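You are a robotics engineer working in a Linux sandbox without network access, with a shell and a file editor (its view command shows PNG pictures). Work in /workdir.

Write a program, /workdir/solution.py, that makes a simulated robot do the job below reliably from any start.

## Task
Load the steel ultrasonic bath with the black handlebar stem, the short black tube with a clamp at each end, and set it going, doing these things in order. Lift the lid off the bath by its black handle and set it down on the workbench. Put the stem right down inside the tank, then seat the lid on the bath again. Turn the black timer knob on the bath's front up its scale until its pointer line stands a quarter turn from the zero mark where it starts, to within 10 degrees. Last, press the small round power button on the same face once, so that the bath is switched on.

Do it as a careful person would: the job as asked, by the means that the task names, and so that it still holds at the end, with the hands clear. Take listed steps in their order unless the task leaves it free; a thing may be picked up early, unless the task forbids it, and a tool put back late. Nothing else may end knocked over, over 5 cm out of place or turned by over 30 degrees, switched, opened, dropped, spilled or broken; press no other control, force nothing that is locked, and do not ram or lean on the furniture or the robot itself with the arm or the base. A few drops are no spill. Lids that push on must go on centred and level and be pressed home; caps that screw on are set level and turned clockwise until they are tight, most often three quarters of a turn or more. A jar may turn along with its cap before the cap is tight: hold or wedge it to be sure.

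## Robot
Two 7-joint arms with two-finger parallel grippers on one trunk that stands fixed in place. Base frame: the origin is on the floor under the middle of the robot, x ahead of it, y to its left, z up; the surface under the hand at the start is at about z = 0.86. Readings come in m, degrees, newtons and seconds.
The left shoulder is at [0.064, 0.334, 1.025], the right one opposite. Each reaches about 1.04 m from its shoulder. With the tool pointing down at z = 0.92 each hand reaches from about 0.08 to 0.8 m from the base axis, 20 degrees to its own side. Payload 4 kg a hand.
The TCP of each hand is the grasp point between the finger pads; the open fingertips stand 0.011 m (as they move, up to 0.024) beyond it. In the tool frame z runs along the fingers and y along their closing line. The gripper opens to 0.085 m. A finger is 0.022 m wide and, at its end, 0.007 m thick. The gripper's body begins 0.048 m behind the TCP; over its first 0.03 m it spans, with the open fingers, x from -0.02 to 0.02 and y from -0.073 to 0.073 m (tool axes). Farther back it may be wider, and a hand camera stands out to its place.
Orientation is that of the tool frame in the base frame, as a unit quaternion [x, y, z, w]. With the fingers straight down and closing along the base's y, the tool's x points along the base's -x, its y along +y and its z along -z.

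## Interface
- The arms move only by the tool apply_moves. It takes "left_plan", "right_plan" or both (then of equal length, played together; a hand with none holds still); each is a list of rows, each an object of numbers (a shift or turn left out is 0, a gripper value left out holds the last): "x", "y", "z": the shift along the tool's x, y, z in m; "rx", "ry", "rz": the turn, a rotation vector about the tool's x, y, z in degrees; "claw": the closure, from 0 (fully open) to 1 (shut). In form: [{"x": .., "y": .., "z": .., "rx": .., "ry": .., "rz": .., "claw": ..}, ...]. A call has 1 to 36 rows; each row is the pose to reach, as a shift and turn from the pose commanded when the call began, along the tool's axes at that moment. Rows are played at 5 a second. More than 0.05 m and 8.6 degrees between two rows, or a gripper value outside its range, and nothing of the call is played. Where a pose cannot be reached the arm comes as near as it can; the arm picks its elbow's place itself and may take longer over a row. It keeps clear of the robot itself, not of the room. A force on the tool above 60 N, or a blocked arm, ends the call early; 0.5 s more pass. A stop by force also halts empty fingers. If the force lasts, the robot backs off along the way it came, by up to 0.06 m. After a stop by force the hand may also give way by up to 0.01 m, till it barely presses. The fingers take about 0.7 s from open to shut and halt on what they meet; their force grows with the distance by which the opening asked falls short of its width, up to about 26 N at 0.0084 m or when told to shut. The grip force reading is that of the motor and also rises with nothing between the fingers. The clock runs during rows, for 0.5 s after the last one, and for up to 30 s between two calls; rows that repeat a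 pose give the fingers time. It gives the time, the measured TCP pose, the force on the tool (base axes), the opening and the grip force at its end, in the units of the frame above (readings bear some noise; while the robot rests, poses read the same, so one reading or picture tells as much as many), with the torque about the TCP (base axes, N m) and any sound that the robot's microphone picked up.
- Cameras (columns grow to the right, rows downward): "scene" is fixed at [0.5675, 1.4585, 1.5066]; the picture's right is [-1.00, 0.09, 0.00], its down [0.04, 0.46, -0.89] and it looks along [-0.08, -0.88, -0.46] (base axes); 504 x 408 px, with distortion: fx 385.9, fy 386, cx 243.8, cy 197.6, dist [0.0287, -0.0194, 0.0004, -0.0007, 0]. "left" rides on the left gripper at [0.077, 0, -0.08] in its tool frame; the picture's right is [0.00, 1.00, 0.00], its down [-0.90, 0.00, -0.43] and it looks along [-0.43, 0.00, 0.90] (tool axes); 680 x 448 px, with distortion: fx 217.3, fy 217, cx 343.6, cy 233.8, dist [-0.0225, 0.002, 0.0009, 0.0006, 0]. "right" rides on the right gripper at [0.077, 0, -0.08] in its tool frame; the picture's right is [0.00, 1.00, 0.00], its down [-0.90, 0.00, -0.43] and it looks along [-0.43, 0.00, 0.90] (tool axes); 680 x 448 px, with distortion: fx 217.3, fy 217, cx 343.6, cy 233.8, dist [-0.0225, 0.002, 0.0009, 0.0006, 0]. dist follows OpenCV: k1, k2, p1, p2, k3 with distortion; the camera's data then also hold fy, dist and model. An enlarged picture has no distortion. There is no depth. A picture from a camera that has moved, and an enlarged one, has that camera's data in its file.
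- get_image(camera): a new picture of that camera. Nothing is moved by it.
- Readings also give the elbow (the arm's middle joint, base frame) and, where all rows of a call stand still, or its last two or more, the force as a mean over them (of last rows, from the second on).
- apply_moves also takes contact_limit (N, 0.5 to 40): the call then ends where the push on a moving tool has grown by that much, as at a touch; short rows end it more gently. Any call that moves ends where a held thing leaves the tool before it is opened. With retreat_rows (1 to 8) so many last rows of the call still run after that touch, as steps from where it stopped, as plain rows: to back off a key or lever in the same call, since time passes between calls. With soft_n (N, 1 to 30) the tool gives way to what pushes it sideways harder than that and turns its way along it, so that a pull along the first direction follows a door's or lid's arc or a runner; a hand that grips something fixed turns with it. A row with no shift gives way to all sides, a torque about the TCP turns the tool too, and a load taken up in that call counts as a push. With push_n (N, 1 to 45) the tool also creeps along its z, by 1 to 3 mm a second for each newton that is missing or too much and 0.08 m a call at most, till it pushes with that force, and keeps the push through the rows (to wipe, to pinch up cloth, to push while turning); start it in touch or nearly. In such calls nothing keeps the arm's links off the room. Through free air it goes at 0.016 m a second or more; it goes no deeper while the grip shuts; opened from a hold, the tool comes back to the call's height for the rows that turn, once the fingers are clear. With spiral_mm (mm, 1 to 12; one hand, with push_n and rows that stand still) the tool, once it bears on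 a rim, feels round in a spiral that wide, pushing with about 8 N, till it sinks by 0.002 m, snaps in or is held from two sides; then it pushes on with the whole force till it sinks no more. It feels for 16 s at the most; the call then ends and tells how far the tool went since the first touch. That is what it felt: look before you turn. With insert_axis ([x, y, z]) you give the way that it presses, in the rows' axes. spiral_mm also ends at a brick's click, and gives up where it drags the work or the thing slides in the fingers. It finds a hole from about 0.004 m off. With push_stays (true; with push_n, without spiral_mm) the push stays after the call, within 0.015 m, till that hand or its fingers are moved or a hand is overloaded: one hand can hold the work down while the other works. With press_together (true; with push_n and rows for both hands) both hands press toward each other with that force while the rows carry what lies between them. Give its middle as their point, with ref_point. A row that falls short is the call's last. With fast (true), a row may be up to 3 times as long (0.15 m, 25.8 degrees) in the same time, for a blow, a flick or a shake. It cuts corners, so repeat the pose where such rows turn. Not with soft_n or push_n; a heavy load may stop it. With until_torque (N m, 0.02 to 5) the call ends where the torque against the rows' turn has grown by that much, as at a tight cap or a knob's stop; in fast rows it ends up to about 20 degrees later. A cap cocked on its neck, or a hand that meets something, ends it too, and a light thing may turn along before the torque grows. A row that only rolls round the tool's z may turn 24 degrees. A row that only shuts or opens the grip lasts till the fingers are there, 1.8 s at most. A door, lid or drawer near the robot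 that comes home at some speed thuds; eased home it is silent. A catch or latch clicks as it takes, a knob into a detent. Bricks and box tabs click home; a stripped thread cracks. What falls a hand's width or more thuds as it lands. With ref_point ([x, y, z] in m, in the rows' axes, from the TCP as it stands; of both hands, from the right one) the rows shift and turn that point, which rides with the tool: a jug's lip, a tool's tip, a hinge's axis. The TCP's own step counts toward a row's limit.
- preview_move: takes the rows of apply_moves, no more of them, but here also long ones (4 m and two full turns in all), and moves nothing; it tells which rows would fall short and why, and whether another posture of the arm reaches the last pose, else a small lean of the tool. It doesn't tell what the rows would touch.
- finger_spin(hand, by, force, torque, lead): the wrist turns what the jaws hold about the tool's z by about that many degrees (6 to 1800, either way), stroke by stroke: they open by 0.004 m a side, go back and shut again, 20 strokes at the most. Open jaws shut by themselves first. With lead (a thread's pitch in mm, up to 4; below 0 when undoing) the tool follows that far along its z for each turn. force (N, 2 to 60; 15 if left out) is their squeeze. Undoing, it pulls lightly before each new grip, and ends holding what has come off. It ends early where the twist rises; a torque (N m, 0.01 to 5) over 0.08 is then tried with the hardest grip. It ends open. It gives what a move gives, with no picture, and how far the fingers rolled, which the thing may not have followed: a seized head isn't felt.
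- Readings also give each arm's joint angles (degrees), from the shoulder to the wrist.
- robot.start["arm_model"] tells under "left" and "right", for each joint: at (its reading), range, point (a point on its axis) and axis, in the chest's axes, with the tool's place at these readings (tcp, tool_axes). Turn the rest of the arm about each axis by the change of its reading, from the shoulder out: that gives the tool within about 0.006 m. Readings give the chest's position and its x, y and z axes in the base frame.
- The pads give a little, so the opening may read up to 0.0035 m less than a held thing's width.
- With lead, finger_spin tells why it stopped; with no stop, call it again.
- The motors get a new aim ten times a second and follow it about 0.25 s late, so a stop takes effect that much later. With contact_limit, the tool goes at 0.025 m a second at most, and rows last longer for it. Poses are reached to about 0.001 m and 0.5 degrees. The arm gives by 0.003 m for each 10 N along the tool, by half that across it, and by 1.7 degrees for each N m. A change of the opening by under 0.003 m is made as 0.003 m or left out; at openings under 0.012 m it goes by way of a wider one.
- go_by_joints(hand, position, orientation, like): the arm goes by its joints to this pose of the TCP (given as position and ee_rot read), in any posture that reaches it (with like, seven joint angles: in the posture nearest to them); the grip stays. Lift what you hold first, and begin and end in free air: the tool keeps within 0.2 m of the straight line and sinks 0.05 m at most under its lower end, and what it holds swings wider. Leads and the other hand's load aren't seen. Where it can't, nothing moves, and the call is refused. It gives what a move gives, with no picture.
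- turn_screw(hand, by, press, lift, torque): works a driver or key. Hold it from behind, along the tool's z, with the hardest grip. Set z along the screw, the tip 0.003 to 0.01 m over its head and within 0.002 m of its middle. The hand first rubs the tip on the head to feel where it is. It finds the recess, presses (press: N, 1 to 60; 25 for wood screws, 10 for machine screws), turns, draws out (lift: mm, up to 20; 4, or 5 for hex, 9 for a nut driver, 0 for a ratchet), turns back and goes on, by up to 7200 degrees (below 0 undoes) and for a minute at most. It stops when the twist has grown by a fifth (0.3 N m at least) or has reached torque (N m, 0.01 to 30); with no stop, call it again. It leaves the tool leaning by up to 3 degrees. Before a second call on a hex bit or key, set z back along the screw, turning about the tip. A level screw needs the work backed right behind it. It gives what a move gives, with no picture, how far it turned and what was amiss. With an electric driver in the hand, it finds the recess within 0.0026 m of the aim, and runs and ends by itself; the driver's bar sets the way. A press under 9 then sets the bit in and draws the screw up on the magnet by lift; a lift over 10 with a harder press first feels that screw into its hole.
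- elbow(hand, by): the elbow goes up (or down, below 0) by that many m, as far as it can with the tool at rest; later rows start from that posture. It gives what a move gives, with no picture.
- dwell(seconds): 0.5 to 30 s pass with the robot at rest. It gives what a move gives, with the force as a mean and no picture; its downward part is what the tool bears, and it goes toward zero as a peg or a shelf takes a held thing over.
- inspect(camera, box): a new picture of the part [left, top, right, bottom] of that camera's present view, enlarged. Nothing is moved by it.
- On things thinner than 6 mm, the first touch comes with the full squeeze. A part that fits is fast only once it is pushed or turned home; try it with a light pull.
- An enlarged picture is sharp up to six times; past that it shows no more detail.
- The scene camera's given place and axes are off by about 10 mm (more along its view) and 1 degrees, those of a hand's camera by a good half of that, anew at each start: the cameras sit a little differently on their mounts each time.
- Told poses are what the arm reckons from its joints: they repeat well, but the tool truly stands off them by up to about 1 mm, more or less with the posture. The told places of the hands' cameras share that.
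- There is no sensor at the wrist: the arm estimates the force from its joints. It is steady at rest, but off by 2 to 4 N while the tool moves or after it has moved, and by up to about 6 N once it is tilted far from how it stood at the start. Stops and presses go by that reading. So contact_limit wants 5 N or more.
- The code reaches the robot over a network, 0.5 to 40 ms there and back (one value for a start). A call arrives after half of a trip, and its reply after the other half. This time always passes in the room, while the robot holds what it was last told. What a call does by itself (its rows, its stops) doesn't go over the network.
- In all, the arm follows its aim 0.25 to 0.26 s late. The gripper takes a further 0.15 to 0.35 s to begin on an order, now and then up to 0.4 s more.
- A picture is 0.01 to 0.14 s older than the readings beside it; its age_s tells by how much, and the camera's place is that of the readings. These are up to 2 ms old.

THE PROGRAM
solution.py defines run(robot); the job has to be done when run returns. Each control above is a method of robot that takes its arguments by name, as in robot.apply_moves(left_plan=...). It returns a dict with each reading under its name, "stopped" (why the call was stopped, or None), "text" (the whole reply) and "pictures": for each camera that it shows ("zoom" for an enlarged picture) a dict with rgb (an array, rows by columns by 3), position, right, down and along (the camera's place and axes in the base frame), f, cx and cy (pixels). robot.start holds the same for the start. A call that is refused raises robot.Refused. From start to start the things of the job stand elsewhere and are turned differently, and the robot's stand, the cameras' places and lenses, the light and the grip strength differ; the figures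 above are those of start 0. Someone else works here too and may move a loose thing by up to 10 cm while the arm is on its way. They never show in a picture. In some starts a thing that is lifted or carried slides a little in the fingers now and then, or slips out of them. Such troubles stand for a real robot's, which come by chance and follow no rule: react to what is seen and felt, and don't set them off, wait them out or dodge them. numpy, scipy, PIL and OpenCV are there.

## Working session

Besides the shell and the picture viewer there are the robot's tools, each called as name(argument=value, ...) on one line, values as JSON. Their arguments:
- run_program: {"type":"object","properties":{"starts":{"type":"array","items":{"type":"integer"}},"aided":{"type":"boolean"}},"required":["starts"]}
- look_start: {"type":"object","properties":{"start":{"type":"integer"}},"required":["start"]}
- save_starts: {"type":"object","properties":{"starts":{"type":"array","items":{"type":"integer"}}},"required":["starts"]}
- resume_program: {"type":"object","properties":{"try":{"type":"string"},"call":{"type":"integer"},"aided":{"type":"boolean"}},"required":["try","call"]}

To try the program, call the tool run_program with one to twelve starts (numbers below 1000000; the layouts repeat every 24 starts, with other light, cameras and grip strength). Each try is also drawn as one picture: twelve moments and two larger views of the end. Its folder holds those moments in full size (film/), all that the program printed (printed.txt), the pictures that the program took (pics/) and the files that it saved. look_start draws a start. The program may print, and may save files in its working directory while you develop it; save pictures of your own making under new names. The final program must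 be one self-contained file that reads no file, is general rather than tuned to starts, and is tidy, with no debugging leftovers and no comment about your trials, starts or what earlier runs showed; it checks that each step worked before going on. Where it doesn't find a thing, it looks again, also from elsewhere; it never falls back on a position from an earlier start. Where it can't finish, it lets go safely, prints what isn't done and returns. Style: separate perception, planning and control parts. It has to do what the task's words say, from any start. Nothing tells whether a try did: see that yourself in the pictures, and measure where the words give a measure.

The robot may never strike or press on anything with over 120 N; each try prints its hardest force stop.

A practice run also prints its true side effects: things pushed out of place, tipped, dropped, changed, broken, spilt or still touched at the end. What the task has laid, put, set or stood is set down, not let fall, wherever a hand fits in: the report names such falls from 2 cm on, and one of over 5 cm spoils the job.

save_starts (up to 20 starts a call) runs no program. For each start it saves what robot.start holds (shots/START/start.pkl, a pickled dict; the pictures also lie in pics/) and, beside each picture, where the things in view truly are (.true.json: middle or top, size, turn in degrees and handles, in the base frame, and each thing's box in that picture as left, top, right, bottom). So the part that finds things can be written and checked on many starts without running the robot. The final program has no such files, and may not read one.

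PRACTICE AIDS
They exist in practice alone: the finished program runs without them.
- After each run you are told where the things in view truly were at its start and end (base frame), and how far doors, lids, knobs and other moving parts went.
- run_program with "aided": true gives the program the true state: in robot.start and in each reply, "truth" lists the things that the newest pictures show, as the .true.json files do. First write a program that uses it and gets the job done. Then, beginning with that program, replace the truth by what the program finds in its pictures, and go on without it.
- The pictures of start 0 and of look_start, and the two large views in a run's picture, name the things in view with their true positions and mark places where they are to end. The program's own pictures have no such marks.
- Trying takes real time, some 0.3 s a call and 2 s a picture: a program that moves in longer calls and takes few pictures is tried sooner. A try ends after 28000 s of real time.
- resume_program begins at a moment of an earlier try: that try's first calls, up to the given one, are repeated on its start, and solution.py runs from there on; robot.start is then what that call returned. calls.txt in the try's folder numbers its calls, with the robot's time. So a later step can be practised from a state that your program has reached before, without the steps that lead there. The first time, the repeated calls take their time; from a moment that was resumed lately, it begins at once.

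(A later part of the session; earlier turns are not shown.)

run_program(starts=[2,4,5,7,8,10,11,12])

```text
start 2: the program ran to its end; ended at 378 s after 182 calls; force stops 0; side effects: none; picture: runs/020_start2/film.png
truly, at the start (base frame, m): bath lid middle [0.786, -0.198, 1.056], turned -94.0 degrees; plywood workbench top [0.65, 0.4, 0.86], turned -90.0 degrees; handlebar stem middle [0.354, -0.081, 0.881], turned 20.0 degrees; ultrasonic bath middle [0.786, -0.198, 0.95], turned -94.0 degrees; ultrasonic bath timer knob middle [0.687, -0.225, 0.892], turned to 0.0 degrees (shut 0.0, open 270.0); ultrasonic bath power button middle [0.689, -0.286, 0.886], slid to -0.0 (shut 0.0, open 0.002); thickness gauge plunger middle [0.4, -0.27, 1.01], slid to -0.0 (shut 0.0, open 0.03); thickness gauge power button middle [0.38, -0.292, 0.955], slid to -0.0 (shut 0.0, open 0.003); nail brush middle [0.3, 0.3, 0.877], turned 0.0 degrees; brake rotor middle [0.566, 0.225, 0.861], turned -90.0 degrees; feeler arm middle [0.551, -0.53, 1.025], turned to 105.0 degrees (shut -3.0, open 105.0)
truly, at the end (base frame, m): bath lid middle [0.788, -0.198, 1.056], turned -93.0 degrees; plywood workbench top [0.65, 0.4, 0.86], turned -90.0 degrees; handlebar stem middle [0.795, -0.199, 0.941], turned -98.0 degrees; ultrasonic bath middle [0.786, -0.198, 0.95], turned -94.0 degrees; ultrasonic bath timer knob middle [0.687, -0.225, 0.892], turned to 90.4 degrees (shut 0.0, open 270.0); ultrasonic bath power button middle [0.689, -0.286, 0.886], slid to -0.0 (shut 0.0, open 0.002); thickness gauge plunger middle [0.4, -0.27, 1.01], slid to -0.0 (shut 0.0, open 0.03); thickness gauge power button middle [0.38, -0.292, 0.955], slid to -0.0 (shut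 0.0, open 0.003); glazed brake pad middle [0.4, 0.47, 0.862], turned -90.0 degrees; shock pump handle middle [1.0, -0.13, 1.102], slid to 0.0 (shut 0.0, open 0.09); worn out brake pad middle [0.4, 0.4, 0.862], turned -90.0 degrees; nail brush middle [0.3, 0.3, 0.877], turned 0.0 degrees; spray bottle trigger middle [0.98, 0.059, 1.085], turned to -0.0 degrees (shut 0.0, open 20.0); feeler arm middle [0.551, -0.53, 1.025], turned to 105.0 degrees (shut -3.0, open 105.0); sponge middle [0.5, 0.7, 0.876]
truly, parts that move: ultrasonic bath timer knob turns from 0 (shut) to 270 (open) degrees: 0 at the start, 0 to 90.5 on the way, 90.4 at the end; ultrasonic bath power button slides from 0 (shut) to 2 (open) mm: -0 at the start, -0 to -0 on the way, -0 at the end; thickness gauge plunger slides from 0 (shut) to 30 (open) mm: -0 at the start, -0 to -0 on the way, -0 at the end; thickness gauge power button slides from 0 (shut) to 3 (open) mm: -0 at the start, -0 to -0 on the way, -0 at the end; feeler arm turns from -3 (shut) to 105 (open) degrees: 105 at the start, 105 to 105 on the way, 105 at the end; run-out handwheel turns from 0 (shut) to 360 (open) degrees: 60 at the start, 60 to 60 on the way, 60 at the end; run-out zero button slides from 0 (shut) to 3 (open) mm: -0 at the start, -0 to -0 on the way, -0 at the end; spray bottle trigger turns from 0 (shut) to 20 (open) degrees: -0 at the start, -0 to -0 on the way, -0 at the end
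load_stem Trouble: the stem is no longer where it was.
bath_is_on The job is done.

start 4: the program ran to its end; ended at 337 s after 171 calls; force stops 0; side effects: none; picture: runs/020_start4/film.png
truly, at the start (base frame, m): bath lid middle [0.71, -0.337, 1.056], turned -124.0 degrees; plywood workbench top [0.65, 0.3, 0.86], turned -90.0 degrees; handlebar stem middle [0.276, -0.24, 0.881], turned 109.0 degrees; ultrasonic bath middle [0.71, -0.337, 0.95], turned -124.0 degrees; ultrasonic bath timer knob middle [0.611, -0.311, 0.892], turned to 0.0 degrees (shut 0.0, open 270.0); ultrasonic bath power button middle [0.582, -0.365, 0.886], slid to -0.0 (shut 0.0, open 0.002); thickness gauge plunger middle [0.4, -0.37, 1.01], slid to -0.0 (shut 0.0, open 0.03); thickness gauge power button middle [0.38, -0.392, 0.955], slid to -0.0 (shut 0.0, open 0.003); nail brush middle [0.3, 0.2, 0.877], turned 0.0 degrees; brake rotor middle [0.566, 0.125, 0.861], turned -90.0 degrees
truly, at the end (base frame, m): bath lid middle [0.709, -0.336, 1.056], turned -124.0 degrees; plywood workbench top [0.65, 0.3, 0.86], turned -90.0 degrees; handlebar stem middle [0.709, -0.337, 0.941], turned 58.0 degrees; ultrasonic bath middle [0.71, -0.337, 0.95], turned -124.0 degrees; ultrasonic bath timer knob middle [0.611, -0.311, 0.892], turned to 90.6 degrees (shut 0.0, open 270.0); ultrasonic bath power button middle [0.582, -0.365, 0.886], slid to -0.0 (shut 0.0, open 0.002); thickness gauge plunger middle [0.4, -0.37, 1.01], slid to -0.0 (shut 0.0, open 0.03); thickness gauge power button middle [0.38, -0.392, 0.955], slid to -0.0 (shut 0.0, open 0.003); glazed brake pad middle [0.4, 0.37, 0.862], turned -90.0 degrees; sponge middle [0.5, 0.6, 0.876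]; shock pump handle middle [1.0, -0.23, 1.102], slid to 0.0 (shut 0.0, open 0.09); feeler arm middle [0.551, -0.63, 1.025], turned to 105.0 degrees (shut -3.0, open 105.0); worn out brake pad middle [0.4, 0.3, 0.862], turned -90.0 degrees; spray bottle trigger middle [0.98, -0.041, 1.085], turned to -0.0 degrees (shut 0.0, open 20.0)
truly, parts that move: ultrasonic bath timer knob turns from 0 (shut) to 270 (open) degrees: 0 at the start, 0 to 90.8 on the way, 90.6 at the end; ultrasonic bath power button slides from 0 (shut) to 2 (open) mm: -0 at the start, -0 to -0 on the way, -0 at the end; thickness gauge plunger slides from 0 (shut) to 30 (open) mm: -0 at the start, -0 to -0 on the way, -0 at the end; thickness gauge power button slides from 0 (shut) to 3 (open) mm: -0 at the start, -0 to -0 on the way, -0 at the end; feeler arm turns from -3 (shut) to 105 (open) degrees: 105 at the start, 105 to 105 on the way, 105 at the end; run-out handwheel turns from 0 (shut) to 360 (open) degrees: 60 at the start, 60 to 60 on the way, 60 at the end; run-out zero button slides from 0 (shut) to 3 (open) mm: -0 at the start, -0 to -0 on the way, -0 at the end; shock pump handle slides from 0 (shut) to 90 (open) mm: 0 at the start, 0 to 0 on the way, 0 at the end
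bath_is_on The job is done.

start 5: the program ran to its end; ended at 346 s after 172 calls; force stops 0; side effects: handlebar stem was let fall 3 cm into its place; picture: runs/020_start5/film.png
truly, at the start (base frame, m): bath lid middle [0.732, -0.3, 1.056], turned -90.0 degrees; plywood workbench top [0.65, 0.4, 0.86], turned -90.0 degrees; handlebar stem middle [0.266, -0.144, 0.881], turned 84.0 degrees; ultrasonic bath middle [0.732, -0.3, 0.95], turned -90.0 degrees; ultrasonic bath timer knob middle [0.636, -0.334, 0.892], turned to 0.0 degrees (shut 0.0, open 270.0); ultrasonic bath power button middle [0.642, -0.395, 0.886], slid to -0.0 (shut 0.0, open 0.002); thickness gauge plunger middle [0.4, -0.27, 1.01], slid to -0.0 (shut 0.0, open 0.03); thickness gauge power button middle [0.38, -0.292, 0.955], slid to -0.0 (shut 0.0, open 0.003); feeler arm middle [0.551, -0.53, 1.025], turned to 105.0 degrees (shut -3.0, open 105.0); run-out handwheel middle [0.368, -0.534, 0.895], turned to 60.0 degrees (shut 0.0, open 360.0); nail brush middle [0.3, 0.3, 0.877], turned 0.0 degrees
truly, at the end (base frame, m): bath lid middle [0.73, -0.299, 1.056], turned -90.0 degrees; plywood workbench top [0.65, 0.4, 0.86], turned -90.0 degrees; handlebar stem middle [0.732, -0.307, 0.941], turned 98.0 degrees; ultrasonic bath middle [0.732, -0.3, 0.95], turned -90.0 degrees; ultrasonic bath timer knob middle [0.636, -0.334, 0.892], turned to 89.6 degrees (shut 0.0, open 270.0); ultrasonic bath power button middle [0.642, -0.395, 0.886], slid to -0.0 (shut 0.0, open 0.002); feeler arm middle [0.551, -0.53, 1.025], turned to 105.0 degrees (shut -3.0, open 105.0); thickness gauge plunger middle [0.4, -0.27, 1.01], slid to -0.0 (shut 0.0, open 0.03); run-out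 zero button middle [0.52, -0.638, 0.96], slid to -0.0 (shut 0.0, open 0.003); thickness gauge power button middle [0.38, -0.292, 0.955], slid to -0.0 (shut 0.0, open 0.003); glazed brake pad middle [0.4, 0.47, 0.862], turned -90.0 degrees; worn out brake pad middle [0.4, 0.4, 0.862], turned -90.0 degrees; run-out handwheel middle [0.368, -0.534, 0.895], turned to 60.0 degrees (shut 0.0, open 360.0); greasy sprocket middle [0.68, -0.62, 0.861], turned -90.0 degrees; nail brush middle [0.3, 0.3, 0.877], turned 0.0 degrees; sponge middle [0.5, 0.7, 0.876]
truly, parts that move: ultrasonic bath timer knob turns from 0 (shut) to 270 (open) degrees: 0 at the start, 0 to 94.6 on the way, 89.6 at the end; ultrasonic bath power button slides from 0 (shut) to 2 (open) mm: -0 at the start, -0 to -0 on the way, -0 at the end; thickness gauge plunger slides from 0 (shut) to 30 (open) mm: -0 at the start, -0 to -0 on the way, -0 at the end; thickness gauge power button slides from 0 (shut) to 3 (open) mm: -0 at the start, -0 to -0 on the way, -0 at the end; feeler arm turns from -3 (shut) to 105 (open) degrees: 105 at the start, 105 to 105 on the way, 105 at the end; run-out handwheel turns from 0 (shut) to 360 (open) degrees: 60 at the start, 60 to 60 on the way, 60 at the end; run-out zero button slides from 0 (shut) to 3 (open) mm: -0 at the start, -0 to -0 on the way, -0 at the end; shock pump handle slides from 0 (shut) to 90 (open) mm: 0 at the start, 0 to 0 on the way, 0 at the end
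bath_is_on The job is done.

start 7: the program ran to its end; ended at 412 s after 205 calls; force stops 0; side effects: none; picture: runs/020_start7/film.png
truly, at the start (base frame, m): bath lid middle [0.761, -0.292, 1.056], turned -138.0 degrees; plywood workbench top [0.7, 0.4, 0.86], turned -90.0 degrees; handlebar stem middle [0.315, -0.096, 0.881], turned 18.0 degrees; ultrasonic bath middle [0.761, -0.292, 0.95], turned -138.0 degrees; ultrasonic bath timer knob middle [0.671, -0.243, 0.892], turned to 0.0 degrees (shut 0.0, open 270.0); ultrasonic bath power button middle [0.631, -0.289, 0.886], slid to -0.0 (shut 0.0, open 0.002); thickness gauge plunger middle [0.45, -0.27, 1.01], slid to -0.0 (shut 0.0, open 0.03); thickness gauge power button middle [0.43, -0.292, 0.955], slid to -0.0 (shut 0.0, open 0.003); feeler arm middle [0.601, -0.53, 1.025], turned to 105.0 degrees (shut -3.0, open 105.0); nail brush middle [0.35, 0.3, 0.877], turned 0.0 degrees; run-out handwheel middle [0.418, -0.534, 0.895], turned to 60.0 degrees (shut 0.0, open 360.0)
truly, at the end (base frame, m): bath lid middle [0.762, -0.29, 1.056], turned -137.0 degrees; plywood workbench top [0.7, 0.4, 0.86], turned -90.0 degrees; handlebar stem middle [0.766, -0.281, 0.941], turned -130.0 degrees; ultrasonic bath middle [0.761, -0.292, 0.95], turned -138.0 degrees; ultrasonic bath timer knob middle [0.671, -0.243, 0.892], turned to 89.6 degrees (shut 0.0, open 270.0); ultrasonic bath power button middle [0.631, -0.289, 0.886], slid to -0.0 (shut 0.0, open 0.002); thickness gauge plunger middle [0.45, -0.27, 1.01], slid to -0.0 (shut 0.0, open 0.03); thickness gauge power button middle [0.43, -0.292, 0.955], slid to -0.0 (shut 0.0, open 0.003); shock pump handle middle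 [1.05, -0.13, 1.102], slid to 0.0 (shut 0.0, open 0.09); glazed brake pad middle [0.45, 0.47, 0.862], turned -90.0 degrees; feeler arm middle [0.601, -0.53, 1.025], turned to 105.0 degrees (shut -3.0, open 105.0); worn out brake pad middle [0.45, 0.4, 0.862], turned -90.0 degrees; nail brush middle [0.35, 0.3, 0.877], turned 0.0 degrees; spray bottle trigger middle [1.03, 0.059, 1.085], turned to -0.0 degrees (shut 0.0, open 20.0); ultrasonic bath cord middle [0.986, -0.348, 0.919]
truly, parts that move: ultrasonic bath timer knob turns from 0 (shut) to 270 (open) degrees: 0 at the start, 0 to 94.2 on the way, 89.6 at the end; ultrasonic bath power button slides from 0 (shut) to 2 (open) mm: -0 at the start, -0 to -0 on the way, -0 at the end; thickness gauge plunger slides from 0 (shut) to 30 (open) mm: -0 at the start, -0 to -0 on the way, -0 at the end; thickness gauge power button slides from 0 (shut) to 3 (open) mm: -0 at the start, -0 to -0 on the way, -0 at the end; feeler arm turns from -3 (shut) to 105 (open) degrees: 105 at the start, 105 to 105 on the way, 105 at the end; run-out handwheel turns from 0 (shut) to 360 (open) degrees: 60 at the start, 60 to 60 on the way, 60 at the end; run-out zero button slides from 0 (shut) to 3 (open) mm: -0 at the start, -0 to -0 on the way, -0 at the end; shock pump handle slides from 0 (shut) to 90 (open) mm: 0 at the start, 0 to 0 on the way, 0 at the end
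bath_is_on The job is done.

start 8: the program ran to its end; ended at 373 s after 175 calls; force stops 0; side effects: none; picture: runs/020_start8/film.png
truly, at the start (base frame, m): bath lid middle [0.783, -0.264, 1.056], turned -134.0 degrees; plywood workbench top [0.65, 0.35, 0.86], turned -90.0 degrees; handlebar stem middle [0.356, -0.1, 0.881], turned 122.0 degrees; ultrasonic bath middle [0.783, -0.264, 0.95], turned -134.0 degrees; ultrasonic bath timer knob middle [0.69, -0.222, 0.892], turned to 0.0 degrees (shut 0.0, open 270.0); ultrasonic bath power button middle [0.652, -0.271, 0.886], slid to -0.0 (shut 0.0, open 0.002); thickness gauge plunger middle [0.4, -0.32, 1.01], slid to -0.0 (shut 0.0, open 0.03); thickness gauge power button middle [0.38, -0.342, 0.955], slid to -0.0 (shut 0.0, open 0.003); nail brush middle [0.3, 0.25, 0.877], turned 0.0 degrees; brake rotor middle [0.566, 0.175, 0.861], turned -90.0 degrees
truly, at the end (base frame, m): bath lid middle [0.783, -0.265, 1.056], turned -133.0 degrees; plywood workbench top [0.65, 0.35, 0.86], turned -90.0 degrees; handlebar stem middle [0.775, -0.275, 0.941], turned -99.0 degrees; ultrasonic bath middle [0.783, -0.264, 0.95], turned -134.0 degrees; ultrasonic bath timer knob middle [0.689, -0.222, 0.892], turned to 90.3 degrees (shut 0.0, open 270.0); ultrasonic bath power button middle [0.652, -0.271, 0.886], slid to -0.0 (shut 0.0, open 0.002); shock pump handle middle [1.0, -0.18, 1.102], slid to 0.0 (shut 0.0, open 0.09); spray bottle trigger middle [0.98, 0.009, 1.085], turned to -0.0 degrees (shut 0.0, open 20.0); spray bottle middle [0.98, -0.028, 0.995], turned -90.0 degrees; glazed brake pad middle [0.4, 0.42, 0.862], turned -90.0 degrees; thickness gauge plunger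 middle [0.4, -0.32, 1.01], slid to -0.0 (shut 0.0, open 0.03); worn out brake pad middle [0.4, 0.35, 0.862], turned -90.0 degrees; sponge middle [0.5, 0.65, 0.876]; nail brush middle [0.3, 0.25, 0.877], turned 0.0 degrees; thickness gauge power button middle [0.38, -0.342, 0.955], slid to -0.0 (shut 0.0, open 0.003); bicycle saddle middle [0.812, 0.165, 0.888], turned -90.0 degrees
truly, parts that move: ultrasonic bath timer knob turns from 0 (shut) to 270 (open) degrees: 0 at the start, 0 to 91.4 on the way, 90.3 at the end; ultrasonic bath power button slides from 0 (shut) to 2 (open) mm: -0 at the start, -0 to -0 on the way, -0 at the end; thickness gauge plunger slides from 0 (shut) to 30 (open) mm: -0 at the start, -0 to -0 on the way, -0 at the end; thickness gauge power button slides from 0 (shut) to 3 (open) mm: -0 at the start, -0 to -0 on the way, -0 at the end; feeler arm turns from -3 (shut) to 105 (open) degrees: 105 at the start, 105 to 105 on the way, 105 at the end; run-out handwheel turns from 0 (shut) to 360 (open) degrees: 60 at the start, 60 to 60 on the way, 60 at the end; run-out zero button slides from 0 (shut) to 3 (open) mm: -0 at the start, -0 to -0 on the way, -0 at the end; shock pump handle slides from 0 (shut) to 90 (open) mm: 0 at the start, 0 to 0 on the way, 0 at the end
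load_stem Trouble: the stem is no longer where it was.
bath_is_on The job is done.

start 10: the program ran to its end; ended at 364 s after 175 calls; force stops 0; side effects: none; picture: runs/020_start10/film.png
truly, at the start (base frame, m): bath lid middle [0.782, -0.35, 1.056], turned -90.0 degrees; plywood workbench top [0.7, 0.35, 0.86], turned -90.0 degrees; handlebar stem middle [0.409, -0.15, 0.881], turned -65.0 degrees; ultrasonic bath middle [0.782, -0.35, 0.95], turned -90.0 degrees; ultrasonic bath timer knob middle [0.686, -0.384, 0.892], turned to 0.0 degrees (shut 0.0, open 270.0); ultrasonic bath power button middle [0.692, -0.445, 0.886], slid to -0.0 (shut 0.0, open 0.002); thickness gauge plunger middle [0.45, -0.32, 1.01], slid to -0.0 (shut 0.0, open 0.03); thickness gauge power button middle [0.43, -0.342, 0.955], slid to -0.0 (shut 0.0, open 0.003); feeler arm middle [0.601, -0.58, 1.025], turned to 105.0 degrees (shut -3.0, open 105.0); nail brush middle [0.35, 0.25, 0.877], turned 0.0 degrees; run-out handwheel middle [0.417, -0.584, 0.895], turned to 60.0 degrees (shut 0.0, open 360.0)
truly, at the end (base frame, m): bath lid middle [0.781, -0.351, 1.056], turned -89.0 degrees; plywood workbench top [0.7, 0.35, 0.86], turned -90.0 degrees; handlebar stem middle [0.796, -0.361, 0.941], turned 97.0 degrees; ultrasonic bath middle [0.782, -0.35, 0.95], turned -90.0 degrees; ultrasonic bath timer knob middle [0.685, -0.384, 0.892], turned to 89.8 degrees (shut 0.0, open 270.0); ultrasonic bath power button middle [0.692, -0.445, 0.886], slid to -0.0 (shut 0.0, open 0.002); feeler arm middle [0.601, -0.58, 1.025], turned to 105.0 degrees (shut -3.0, open 105.0); thickness gauge plunger middle [0.45, -0.32, 1.01], slid to -0.0 (shut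 0.0, open 0.03); thickness gauge power button middle [0.43, -0.342, 0.955], slid to -0.0 (shut 0.0, open 0.003); run-out zero button middle [0.57, -0.688, 0.96], slid to -0.0 (shut 0.0, open 0.003); run-out handwheel middle [0.417, -0.584, 0.895], turned to 60.0 degrees (shut 0.0, open 360.0); glazed brake pad middle [0.45, 0.42, 0.862], turned -90.0 degrees; greasy sprocket middle [0.73, -0.67, 0.861], turned -90.0 degrees; worn out brake pad middle [0.45, 0.35, 0.862], turned -90.0 degrees; nail brush middle [0.35, 0.25, 0.877], turned 0.0 degrees; sponge middle [0.55, 0.65, 0.876]
truly, parts that move: ultrasonic bath timer knob turns from 0 (shut) to 270 (open) degrees: 0 at the start, 0 to 89.8 on the way, 89.8 at the end; ultrasonic bath power button slides from 0 (shut) to 2 (open) mm: -0 at the start, -0 to -0 on the way, -0 at the end; thickness gauge plunger slides from 0 (shut) to 30 (open) mm: -0 at the start, -0 to -0 on the way, -0 at the end; thickness gauge power button slides from 0 (shut) to 3 (open) mm: -0 at the start, -0 to -0 on the way, -0 at the end; feeler arm turns from -3 (shut) to 105 (open) degrees: 105 at the start, 105 to 105 on the way, 105 at the end; run-out handwheel turns from 0 (shut) to 360 (open) degrees: 60 at the start, 60 to 60 on the way, 60 at the end; run-out zero button slides from 0 (shut) to 3 (open) mm: -0 at the start, -0 to -0 on the way, -0 at the end; shock pump handle slides from 0 (shut) to 90 (open) mm: 0 at the start, 0 to 0 on the way, 0 at the end
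bath_is_on The job is done.

start 11: the program ran to its end; ended at 401 s after 203 calls; force stops 0; side effects: none; picture: runs/020_start11/film.png
truly, at the start (base frame, m): bath lid middle [0.733, -0.238, 1.056], turned -136.0 degrees; plywood workbench top [0.65, 0.45, 0.86], turned -90.0 degrees; handlebar stem middle [0.388, -0.048, 0.881], turned -3.0 degrees; ultrasonic bath middle [0.733, -0.238, 0.95], turned -136.0 degrees; ultrasonic bath timer knob middle [0.642, -0.192, 0.892], turned to 0.0 degrees (shut 0.0, open 270.0); ultrasonic bath power button middle [0.603, -0.239, 0.886], slid to -0.0 (shut 0.0, open 0.002); thickness gauge plunger middle [0.4, -0.22, 1.01], slid to -0.0 (shut 0.0, open 0.03); thickness gauge power button middle [0.38, -0.242, 0.955], slid to -0.0 (shut 0.0, open 0.003); feeler arm middle [0.551, -0.48, 1.025], turned to 105.0 degrees (shut -3.0, open 105.0); nail brush middle [0.3, 0.35, 0.877], turned 0.0 degrees; run-out handwheel middle [0.367, -0.484, 0.895], turned to 60.0 degrees (shut 0.0, open 360.0)
truly, at the end (base frame, m): bath lid middle [0.734, -0.236, 1.056], turned -136.0 degrees; plywood workbench top [0.65, 0.45, 0.86], turned -90.0 degrees; handlebar stem middle [0.728, -0.242, 0.941], turned 46.0 degrees; ultrasonic bath middle [0.733, -0.238, 0.95], turned -136.0 degrees; ultrasonic bath timer knob middle [0.642, -0.192, 0.892], turned to 89.7 degrees (shut 0.0, open 270.0); ultrasonic bath power button middle [0.603, -0.239, 0.886], slid to -0.0 (shut 0.0, open 0.002); thickness gauge plunger middle [0.4, -0.22, 1.01], slid to -0.0 (shut 0.0, open 0.03); shock pump handle middle [1.0, -0.08, 1.102], slid to 0.0 (shut 0.0, open 0.09); glazed brake pad middle [0.4, 0.52, 0.862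], turned -90.0 degrees; thickness gauge power button middle [0.38, -0.242, 0.955], slid to -0.0 (shut 0.0, open 0.003); worn out brake pad middle [0.4, 0.45, 0.862], turned -90.0 degrees; nail brush middle [0.3, 0.35, 0.877], turned 0.0 degrees; feeler arm middle [0.551, -0.48, 1.025], turned to 105.0 degrees (shut -3.0, open 105.0); spray bottle trigger middle [0.98, 0.109, 1.085], turned to -0.0 degrees (shut 0.0, open 20.0)
truly, parts that move: ultrasonic bath timer knob turns from 0 (shut) to 270 (open) degrees: 0 at the start, 0 to 93.8 on the way, 89.7 at the end; ultrasonic bath power button slides from 0 (shut) to 2 (open) mm: -0 at the start, -0 to -0 on the way, -0 at the end; thickness gauge plunger slides from 0 (shut) to 30 (open) mm: -0 at the start, -0 to -0 on the way, -0 at the end; thickness gauge power button slides from 0 (shut) to 3 (open) mm: -0 at the start, -0 to -0 on the way, -0 at the end; feeler arm turns from -3 (shut) to 105 (open) degrees: 105 at the start, 105 to 105 on the way, 105 at the end; run-out handwheel turns from 0 (shut) to 360 (open) degrees: 60 at the start, 60 to 60 on the way, 60 at the end; run-out zero button slides from 0 (shut) to 3 (open) mm: -0 at the start, -0 to -0 on the way, -0 at the end; shock pump handle slides from 0 (shut) to 90 (open) mm: 0 at the start, 0 to 0 on the way, 0 at the end
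bath_is_on The job is done.

start 12: the program ran to its end; ended at 348 s after 166 calls; force stops 0; side effects: none; picture: runs/020_start12/film.png
truly, at the start (base frame, m): bath lid middle [0.758, -0.234, 1.056], turned -92.0 degrees; plywood workbench top [0.65, 0.45, 0.86], turned -90.0 degrees; handlebar stem middle [0.356, -0.089, 0.881], turned -28.0 degrees; ultrasonic bath middle [0.758, -0.234, 0.95], turned -92.0 degrees; ultrasonic bath timer knob middle [0.66, -0.264, 0.892], turned to 0.0 degrees (shut 0.0, open 270.0); ultrasonic bath power button middle [0.664, -0.325, 0.886], slid to -0.0 (shut 0.0, open 0.002); thickness gauge plunger middle [0.4, -0.22, 1.01], slid to -0.0 (shut 0.0, open 0.03); thickness gauge power button middle [0.38, -0.242, 0.955], slid to -0.0 (shut 0.0, open 0.003); feeler arm middle [0.551, -0.48, 1.025], turned to 105.0 degrees (shut -3.0, open 105.0); run-out handwheel middle [0.367, -0.484, 0.895], turned to 60.0 degrees (shut 0.0, open 360.0)
truly, at the end (base frame, m): bath lid middle [0.757, -0.233, 1.056], turned -92.0 degrees; plywood workbench top [0.65, 0.45, 0.86], turned -90.0 degrees; handlebar stem middle [0.769, -0.247, 0.941], turned -96.0 degrees; ultrasonic bath middle [0.758, -0.234, 0.95], turned -92.0 degrees; ultrasonic bath timer knob middle [0.66, -0.264, 0.892], turned to 89.8 degrees (shut 0.0, open 270.0); ultrasonic bath power button middle [0.664, -0.325, 0.886], slid to -0.0 (shut 0.0, open 0.002); feeler arm middle [0.551, -0.48, 1.025], turned to 105.0 degrees (shut -3.0, open 105.0); thickness gauge plunger middle [0.4, -0.22, 1.01], slid to -0.0 (shut 0.0, open 0.03); thickness gauge power button middle [0.38, -0.242, 0.955], slid to -0.0 (shut 0.0, open 0.003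); run-out zero button middle [0.52, -0.588, 0.96], slid to -0.0 (shut 0.0, open 0.003); glazed brake pad middle [0.4, 0.52, 0.862], turned -90.0 degrees; worn out brake pad middle [0.4, 0.45, 0.862], turned -90.0 degrees; nail brush middle [0.3, 0.35, 0.877], turned 0.0 degrees; greasy sprocket middle [0.68, -0.57, 0.861], turned -90.0 degrees; run-out handwheel middle [0.367, -0.484, 0.895], turned to 60.0 degrees (shut 0.0, open 360.0)
truly, parts that move: ultrasonic bath timer knob turns from 0 (shut) to 270 (open) degrees: 0 at the start, 0 to 92.7 on the way, 89.8 at the end; ultrasonic bath power button slides from 0 (shut) to 2 (open) mm: -0 at the start, -0 to -0 on the way, -0 at the end; thickness gauge plunger slides from 0 (shut) to 30 (open) mm: -0 at the start, -0 to -0 on the way, -0 at the end; thickness gauge power button slides from 0 (shut) to 3 (open) mm: -0 at the start, -0 to -0 on the way, -0 at the end; feeler arm turns from -3 (shut) to 105 (open) degrees: 105 at the start, 105 to 105 on the way, 105 at the end; run-out handwheel turns from 0 (shut) to 360 (open) degrees: 60 at the start, 60 to 60 on the way, 60 at the end; run-out zero button slides from 0 (shut) to 3 (open) mm: -0 at the start, -0 to -0 on the way, -0 at the end; rotors drawer slides from 0 (shut) to 360 (open) mm: 0 at the start, 0 to 0 on the way, 0 at the end
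bath_is_on The job is done.
```

```bash
cd /workdir; ls runs | tail -30; wc -l src/*.py; grep -n "lowered\|held\|carry the stem" runs/020_start*/notes.txt | cut -c1-220
```

```text
004_start18
005_start18
006_start18
007_start18
008_start18
009_start0
009_start6
010_start0
011_start0
012_start0
013_start19
014_start0
015_start19
016_start0
016_start1
016_start6
017_start1
018_start6
019_start24
019_start25
019_start3
019_start9
020_start10
020_start11
020_start12
020_start2
020_start4
020_start5
020_start7
020_start8
  151 src/10_base.py
  143 src/20_shapes.py
  108 src/30_view.py
   56 src/35_calib.py
  177 src/40_match.py
  187 src/50_things.py
   87 src/55_room.py
  101 src/60_kin.py
  360 src/65_plan.py
  131 src/70_arm.py
  115 src/75_hand.py
  170 src/78_scout.py
  183 src/80_job.py
 1969 total
runs/020_start10/notes.txt:34:    lowered: above the planned end by 2.7 [-1.1  0.   6.6] [0.34 0.21 0.17]
runs/020_start10/notes.txt:50:    way to carry the stem: 19 ways, merit -61.2, end [ 794.3 -378.3 1008.2] y99.3 t154.3 [  64.   16.   26.   65.    8.  105. -102.] grip [-40.1   0.    7.7] y0.0 t165.0 0.056 low [  2.5  12
runs/020_start10/notes.txt:57:  picture 17 t=148.3 by check_held_stem
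runs/020_start10/notes.txt:58:    fit_held_stem 0.97 [ 406.1 -151.6  952.2] y-65.2 t1.2 0.031 moved [ 0.1 -0.8  0.7] y0.0 t1.0
runs/020_start10/notes.txt:64:    lowered: above the planned end by -3.1 [-1.5 -3.   7.1] [ 0.64 -0.24  0.23]
runs/020_start10/notes.txt:91:    lowered: above the planned end by 0.4 [0.1 0.1 6.2] [0.04 0.17 0.02]
runs/020_start11/notes.txt:34:    lowered: above the planned end by 0.3 [-0.4 -1.3  3.7] [ 0.3  -0.49  0.05]
runs/020_start11/notes.txt:50:    way to carry the stem: 16 ways, merit -65.1, end [ 711.2 -257.4  998.7] y45.7 t177.6 [ 53.   0. -17.  90.  34.  80. -75.] grip [-42.6   0.    6.6] y0.0 t145.0 0.056 low [ -0.3  -0.8 110.
runs/020_start11/notes.txt:57:  picture 17 t=141.8 by check_held_stem
runs/020_start11/notes.txt:58:    fit_held_stem 0.99 [387.7 -48.4 950.9] y-2.6 t0.1 0.031 moved [0.  0.2 0. ] y-0.0 t0.0
runs/020_start11/notes.txt:62:    lowered: above the planned end by -5.4 [-1.4 -0.3  3.8] [ 0.03 -0.32  0.01]
runs/020_start11/notes.txt:89:    lowered: above the planned end by -0.2 [ 1.5 -1.2  5.2] [-0.06  0.42  0.14]
runs/020_start11/notes.txt:116:    lowered: above the planned end by 1.0 [-1.1 -0.4  4.7] [-0.05  0.18  0.13]
runs/020_start12/notes.txt:36:    lowered: above the planned end by 0.8 [-2.3 -1.4  7.1] [0.07 0.17 0.04]
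runs/020_start12/notes.txt:52:    way to carry the stem: 19 ways, merit -67.8, end [ 767.5 -217.6 1003.5] y-95.3 t167.1 [ 63.   5.  -3.  80.  25.  96. -91.] grip [-41.4   0.    7.3] y0.0 t155.0 0.056 low [ 14.1  11.1 114
runs/020_start12/notes.txt:59:  picture 18 t=147.7 by check_held_stem
runs/020_start12/notes.txt:60:    fit_held_stem 0.88 [353.6 -90.2 950.8] y-27.7 t0.3 0.031 moved [-0.  -0.8 -0.2] y-0.0 t0.3
runs/020_start12/notes.txt:64:    lowered: above the planned end by -6.5 [0.4 1.  5. ] [-0.06  0.3   0.31]
runs/020_start12/notes.txt:91:    lowered: above the planned end by -0.5 [ 0.  -0.9  5.4] [0.17 0.31 0.27]
runs/020_start2/notes.txt:34:    lowered: above the planned end by 0.7 [-1.9  2.2  4.8] [-0.3  -0.29 -0.31]
runs/020_start2/notes.txt:50:    way to carry the stem: 10 ways, merit -62.1, end [ 797.  -178.2 1012.3] y-99.4 t150.9 [ 27.  -7. -19.  88.   4.  85. -26.] grip [-40.1   0.    7.7] y0.0 t165.0 0.056 low [  2.9  11.  119.
runs/020_start2/notes.txt:67:    way to carry the stem: 14 ways, merit -62.1, end [ 797.  -178.2 1012.3] y-99.4 t150.9 [ 48.   3.   1.  79.   6.  85. -25.] grip [-40.1   0.    7.7] y0.0 t165.0 0.056 low [  2.9  11.  119.
runs/020_start2/notes.txt:74:  picture 20 t=180.2 by check_held_stem
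runs/020_start2/notes.txt:75:    fit_held_stem 0.93 [413.  -39.1 951.1] y21.6 t0.3 0.031 moved [-0.  -0.5 -0.2] y-0.0 t0.3
runs/020_start2/notes.txt:81:    lowered: above the planned end by -7.3 [1.5 0.8 5. ] [-0.09  0.13 -0.11]
runs/020_start2/notes.txt:108:    lowered: above the planned end by 5.0 [-0.5  2.2  4.2] [ 0.1  -0.43 -0.22]
runs/020_start4/notes.txt:34:    lowered: above the planned end by 3.8 [-0.2  0.4  5.5] [-0.15  0.08  0.04]
runs/020_start4/notes.txt:58:    way to carry the stem: 19 ways, merit -54.0, end [ 730.5 -306.2 1004.9] y-122.8 t169.3 [  66.    2.    3.   84.   19.  111. -129.] grip [51.4  0.   7.3] y180.0 t155.0 0.066 low [  0.   -0
runs/020_start4/notes.txt:65:  picture 19 t=152.5 by check_held_stem
runs/020_start4/notes.txt:66:    fit_held_stem 0.97 [ 275.1 -241.   950.8] y108.6 t0.3 0.031 moved [ 0.   0.7 -0.2] y-0.0 t0.2
runs/020_start4/notes.txt:70:    lowered: above the planned end by -7.7 [0.5 0.3 1.9] [0.05 0.   0.1 ]
runs/020_start4/notes.txt:97:    lowered: above the planned end by 0.5 [ 1.1 -0.6  4. ] [-0.11  0.03  0.13]
runs/020_start5/notes.txt:34:    lowered: above the planned end by 0.9 [-1.4 -1.6  6.7] [-0.12  0.06 -0.31]
runs/020_start5/notes.txt:50:    way to carry the stem: 8 ways, merit -52.0, end [ 735.1 -327.5 1002.5] y-81.3 t159.6 [   7.  -16.   -4.   95.  -16.   96. -110.] grip [-40.1   0.    7.7] y180.0 t165.0 0.056 low [  0.    
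runs/020_start5/notes.txt:57:  picture 17 t=133.1 by check_held_stem
runs/020_start5/notes.txt:58:    fit_held_stem 0.97 [ 264.3 -144.9  949.7] y83.5 t2.2 0.031 moved [-0.3  0.2 -1.4] y0.0 t2.0
runs/020_start5/notes.txt:62:    lowered: above the planned end by -5.9 [-0.1 -1.2  3.2] [0.08 0.15 0.01]
runs/020_start5/notes.txt:89:    lowered: above the planned end by -0.0 [-1.9 -1.1  3. ] [ 0.04 -0.09 -0.03]
runs/020_start7/notes.txt:34:    lowered: above the planned end by 0.4 [1.1 0.1 4.9] [-0.14  0.49  0.04]
runs/020_start7/notes.txt:50:    way to carry the stem: 9 ways, merit -56.3, end [ 779.9 -265.7 1002.4] y-128.6 t159.6 [ 47. -11.  -7.  91.   7.  87. -36.] grip [-40.1   0.    7.7] y0.0 t165.0 0.056 low [  0.   -1.2 112.
runs/020_start7/notes.txt:57:  picture 17 t=136.5 by check_held_stem
runs/020_start7/notes.txt:58:    fit_held_stem 1.00 [315.8 -95.6 951.4] y17.5 t0.2 0.031 moved [-0.  -0.4 -0.1] y0.0 t0.1
runs/020_start7/notes.txt:62:    lowered: above the planned end by -4.0 [2.8 0.5 2.5] [-0.36  0.61  0.2 ]
runs/020_start7/notes.txt:89:    lowered: above the planned end by 0.6 [ 3.1 -1.9  2.8] [0.25 0.4  0.1 ]
runs/020_start7/notes.txt:116:    lowered: above the planned end by 1.9 [ 0.9 -2.   5.1] [0.26 0.33 0.15]
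runs/020_start8/notes.txt:34:    lowered: above the planned end by 0.3 [-1.9  1.4  6. ] [-0.29  0.22  0.  ]
runs/020_start8/notes.txt:50:    way to carry the stem: 12 ways, merit -53.0, end [ 757.  -321.4 1000.6] y77.3 t158.2 [ -4.  13. -30.  69.  -8. 102.  96.] grip [-40.1   0.    7.7] y0.0 t165.0 0.056 low [ 33.7   6.7 113.1
runs/020_start8/notes.txt:62:    way to carry the stem: 11 ways, merit -69.0, end [ 769.1 -306.5 1000.6] y84.9 t158.6 [ 66.   8.  23.  74.  12. 101. -99.] grip [50.1  0.   7.7] y180.0 t165.0 0.066 low [  9.5  -3.1 107.7]
runs/020_start8/notes.txt:69:  picture 19 t=187.4 by check_held_stem
runs/020_start8/notes.txt:70:    fit_held_stem 0.99 [ 387.8 -186.9  951.1] y121.3 t0.2 0.031 moved [-0.   0.2  0.2] y0.0 t0.3
runs/020_start8/notes.txt:74:    lowered: above the planned end by -7.0 [2.  0.7 0.7] [ 0.02  0.12 -0.07]
runs/020_start8/notes.txt:101:    lowered: above the planned end by 0.5 [0.1 2.7 4. ] [-0.23  0.06  0.  ]
```

```bash
cd /workdir; cat src/80_job.py src/75_hand.py
```

```text
# =============================================================================
# The job
# =============================================================================

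class Job:
    """The steps of the job: for each a look that tells whether it is done, and an act that does it."""

    TRIES = 10
    QUARTER_TURN = 90.0

    def __init__(self, scout):
        self.scout, self.hand, self.arm, self.world = scout, scout.hand, scout.arm, scout.world
        self.pointer = None
        self.presses = 0

    def steps(self):
        return ((self.lid_is_off, self.take_off_lid), (self.stem_is_in, self.load_stem),
                (self.lid_is_seated, self.seat_lid), (self.timer_is_set, self.turn_knob),
                (self.bath_is_on, self.press_button))

    def achieve(self, is_done, act):
        """Look and act by turns till the look shows that the step is done. Tells whether it came to that."""
        bath_moved = False
        for tries_left in range(self.TRIES, -1, -1):
            try:
                if bath_moved:
                    self.scout.find_bath()
                    bath_moved = False
                if is_done():
                    return True
                if tries_left:
                    act()
            except Trouble as trouble:
                print(f"Trouble: {trouble}.")
                bath_moved = bath_moved or isinstance(trouble, BathMoved)
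                self.get_clear()
        return False

    def get_clear(self):
        for _ in range(3):
            try:
                return self.hand.recover()
            except Trouble as trouble:
                print(f"Trouble in getting clear: {trouble}.")
        return self.hand.give_up()

    # ------------------------------------------------------------------------- the lid

    def lid_is_off(self):
        return self.scout.find_lid()[2, 3] < self.world.bench + 0.01

    def take_off_lid(self):
        self.carry_lid(parking_places(self.world))

    def nearest_seat(self):
        seat = self.world.seat
        return seat @ turn(Z, 180 * round(wrap(yaw_of(self.world.lid) - yaw_of(seat)) / 180))

    def lid_is_seated(self):
        return displacement(self.scout.find_lid(), self.nearest_seat(), rectangle(LID_HALF, 0.0)) < 0.006

    def seat_lid(self):
        if self.world.lid[2, 3] > self.world.bench + 0.01:
            self.scout.find_bath()
        self.carry_lid([self.nearest_seat()])

    def carry_lid(self, targets):
        arm, hand, world = self.arm, self.hand, self.world
        hand.withdraw()
        arm.set_opening(HANDLE_OPENING)
        way = hand.begin(ways_for_lid(arm.chain, world, world.lid, targets), "carry the lid")
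        arm.go(way.waypoints[1])
        self.scout.watch_lid()
        _, near, on, lifted, over, close, down, _ = lid_waypoints(arm.chain, world, world.lid, *way.detail)
        hand.take(near, on, (0.004, 0.012))
        hand.carry(raised(arm.tool, 0.012), lifted, step=0.01)
        hand.carry(over, raised(down, min(0.06, over[2, 3] - down[2, 3])), step=0.02, angle=4.0)
        target = way.detail[1]
        try:
            hand.feel_along([arm.tool, close], 0.0, step=0.005)
            arm.go_exactly(close)
            hand.set_down([down], 0.006, step=0.0015, limit=6)
        except Trouble:
            world.blocked.append(origin(target))
            raise
        world.lid = target

    # ------------------------------------------------------------------------- the stem

    def stem_is_in(self):
        return lies_in_tank(self.scout.find_stem(), self.world.bath)

    def load_stem(self):
        arm, hand, world = self.arm, self.hand, self.world
        way = hand.begin(ways_for_stem(arm.chain, world, arm.joints), "carry the stem")
        grip, opening, across, descent = way.detail
        self.pick_up_stem(grip, opening, *way.waypoints[1:3])
        hand.carry(*across)
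        self.scout.check_open_bath(arm.look())
        tools = world.bath @ descent @ grip
        hand.way_out = tools[::-1]
        hand.lower(tools, 0.025)
        hand.let_go(arm.opening + RELEASE_PLAY)
        arm.wait()
        world.stem = world.stem._replace(pose=raised(world.bath, TANK_FLOOR))

    def pick_up_stem(self, grip, opening, near, expected):
        self.arm.set_opening(opening)
        self.arm.go(near)
        self.scout.watch_stem()
        on, width = self.world.stem.pose @ grip, self.world.stem.shape.width_at(grip)
        self.hand.take(pose(origin(near) - origin(expected)) @ on, on, (width - 0.005, width + 0.005))
        self.hand.carry(raised(on, STEM_LIFT), step=0.012)
        self.scout.check_held_stem(grip)

    # ------------------------------------------------------------------------- the knob and the button

    def timer_is_set(self):
        self.pointer, _ = self.scout.read_panel()
        return abs(self.pointer - self.QUARTER_TURN) < 5

    def turn_knob(self):
        arm, hand, world = self.arm, self.hand, self.world
        angle = self.QUARTER_TURN - self.pointer
        hand.withdraw()
        arm.set_opening(KNOB_OPENING)
        way = hand.begin(ways_to_knob(arm.chain, world, np.clip(angle, -45, 45)), "the knob")
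        grip, begin, end = way.detail
        strokes = int(np.ceil((abs(angle) - 2) / abs(end - begin)))
        swing = on_knob(world.bath, grip, begin + np.linspace(0, angle / strokes, 8))
        hand.way_out = way.waypoints[3:0:-1]
        arm.go_exactly(*way.waypoints[1:3], step=0.015)
        hand.close_in(swing[0])
        for _ in range(strokes):
            try:
                arm.pinch(0.015, 0.028)
                arm.go(*swing[1:], angle=3.0)
            finally:
                arm.set_opening(KNOB_OPENING)
            arm.go_exactly(*swing[-2::-1])

    def bath_is_on(self):
        return self.scout.read_panel()[1]

    def press_button(self):
        """One press. After one that did not take, the next goes a little deeper and harder."""
        arm, hand, world = self.arm, self.hand, self.world
        hand.withdraw()
        arm.set_opening(0.0)
        way = hand.begin(ways_to_button(arm.chain, world), "the button")
        inward, more = world.bath[:3, 1], min(self.presses, 2)
        ready = pose(-0.007 * inward) @ way.waypoints[-1]
        hand.way_out = way.waypoints[:0:-1]
        arm.go_exactly(*way.waypoints[1:3], ready, step=0.015)
        depth = 0.016 + 0.002 * more
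        depths = np.r_[np.linspace(0, depth, 17)[1:], depth - 0.005, depth - 0.01, depth - 0.015]
        self.presses += 1
        arm.play(inverse(arm.tool) @ pose(depths[:, None] * inward) @ ready, contact_limit=7 + 2 * more, retreat_rows=3)


STEP_NAMES = ("taking the lid off", "putting the stem into the tank", "seating the lid", "setting the timer",
              "switching the bath on")


def begin_job(robot):
    arms = [Arm(robot, side) for side in ("left", "right")]
    for aside in (0.0, 0.07, -0.07):
        try:
            return Job(survey(arms, aside))
        except Trouble as trouble:
            print(f"Trouble: {trouble}.")
    return None


def run(robot):
    job, done = begin_job(robot), 0
    if job is not None:
        for is_done, act in job.steps():
            if not job.achieve(is_done, act):
                break
            done += 1
        job.get_clear()
    print(f"Not done: {', '.join(STEP_NAMES[done:])}." if STEP_NAMES[done:] else "The job is done.")
class Hand:
    """The working arm among the things on the bench. It keeps in mind how to get out again."""

    PRESS = 0.004  # how far the arm pushes on when a lowered thing has touched

    def __init__(self, arm, world):
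        self.arm, self.world = arm, world
        self.way_out = []  # poses that lead back out of a tight place
        self.way_back = []  # poses that lead to where the held thing was taken from
        self.loose = FULL_OPENING  # the opening with which it was taken
        self.lost_at = None  # where a thing has slipped out of the fingers

    def withdraw(self):
        """Back out the way the hand came, and up to travelling height."""
        if len(self.way_out):
            self.arm.go(*self._rest_of(self.way_out), step=0.015, angle=4.0)
        self.way_out = []
        high = self.arm.chain.within_reach(self.world.at_travel_height(self.arm.tool))
        if gap(self.arm.tool, high)[0] > 0.02:
            self.arm.go(high)

    def _rest_of(self, path):
        """The waypoints of a path that still lie ahead of the tool."""
        legs = np.array([gap(self.arm.tool, densify(leg, 0.002))[0].min() for leg in zip(path[:-1], path[1:])])
        return list(path[1 + np.flatnonzero(legs < legs.min() + 0.001)[-1]:])

    def begin(self, ways, purpose):
        """Travel to the beginning of the best way that the arm can follow."""
        self.withdraw()
        for way, posture in choose(self.arm.chain, self.world, self.arm.joints, ways):
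            if self.arm.travel(way.waypoints[0], posture) and self.arm.can_follow(way.waypoints[1:]):
                return way
        raise Trouble(f"the arm has no way to {purpose}")

    def carry(self, *waypoints, **options):
        """Move on, with the held thing if there is one. Gives the reason of a stop, or None."""
        if self.way_back:
            self.way_back[:0] = waypoints[::-1]
        stop = self.arm.move(*waypoints, **options)
        if self.has_lost_its_load() or "left the tool" in (stop or ""):
            raise Trouble("the held thing has slipped out")
        if stop and "contact_limit" not in options:
            raise Trouble(stop)
        return stop

    def feel_along(self, path, near_enough, step=0.004, limit=8):
        """Follow the rest of a path gently. Tells whether a touch near its end stopped the tool."""
        for _ in range(3):
            stop = self.carry(*self._rest_of(path), step=step, angle=2.0, contact_limit=limit)
            if not stop or gap(self.arm.tool, path[-1])[0] < near_enough:
                return bool(stop)
        raise Trouble("something is in the way")

    def close_in(self, goal):
        """The last stretch towards a grip."""
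        if self.feel_along([self.arm.tool, goal], 0.004):
            self.arm.go(backed(self.arm.tool, 0.0015))

    def take(self, near, on, widths):
        """Come from the pose near and grip a thing at the pose on."""
        self.loose = self.arm.opening
        self.arm.go_exactly(pose((origin(near) - origin(on)) * 0.4) @ on)
        self.way_out = [on, near]
        self.close_in(on)
        try:
            self.arm.pinch(*widths)
        except Trouble:
            self.arm.set_opening(self.loose)
            raise
        self.way_out, self.way_back = [], [on]

    def has_lost_its_load(self):
        return bool(self.way_back) and self.arm.opening < 0.003

    def lower(self, waypoints, early, **options):
        """Lower the held thing till it bears firmly, which may be this much before the last waypoint."""
        path = [self.arm.tool, *waypoints, raised(waypoints[-1], -0.008)]
        for _ in range(3):
            if not self.feel_along(path, early + 0.008, **options):
                return
            touched = self.arm.tool
            self.arm.play([inverse(touched) @ raised(touched, -self.PRESS)] * 2)
            if touched[2, 3] - self.arm.tool[2, 3] < self.PRESS / 2:
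                return

    def let_go(self, opening):
        self.way_back = []
        self.arm.set_opening(opening)

    def set_down(self, waypoints, early, **options):
        """Lower the held thing, let it go and be ready to back off."""
        self.lower(waypoints, early, **options)
        self.let_go(self.loose)
        self.way_out = [self.arm.tool, backed(self.arm.tool, 0.05)]

    def recover(self):
        """Lay back what is held and get clear."""
        if self.way_back:
            self.arm.wait(1.0)
        if self.has_lost_its_load():
            self.way_back, self.lost_at = [], origin(self.arm.tool)
        if self.way_back:
            self.set_down(self._rest_of(self.way_back), 0.1, limit=10)
        self.withdraw()

    def give_up(self):
        """With no way left: set what is held on what lies under it, and rise."""
        if self.way_back and not self.has_lost_its_load():
            self.arm.move(at_height(self.arm.tool, self.world.bench), step=0.004, contact_limit=8)
            self.arm.move(raised(self.arm.tool, -self.PRESS))
            self.let_go(self.loose)
        self.way_out, self.way_back = [], []
        self.arm.move(raised(self.arm.tool, 0.1), step=0.004, contact_limit=15)
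```

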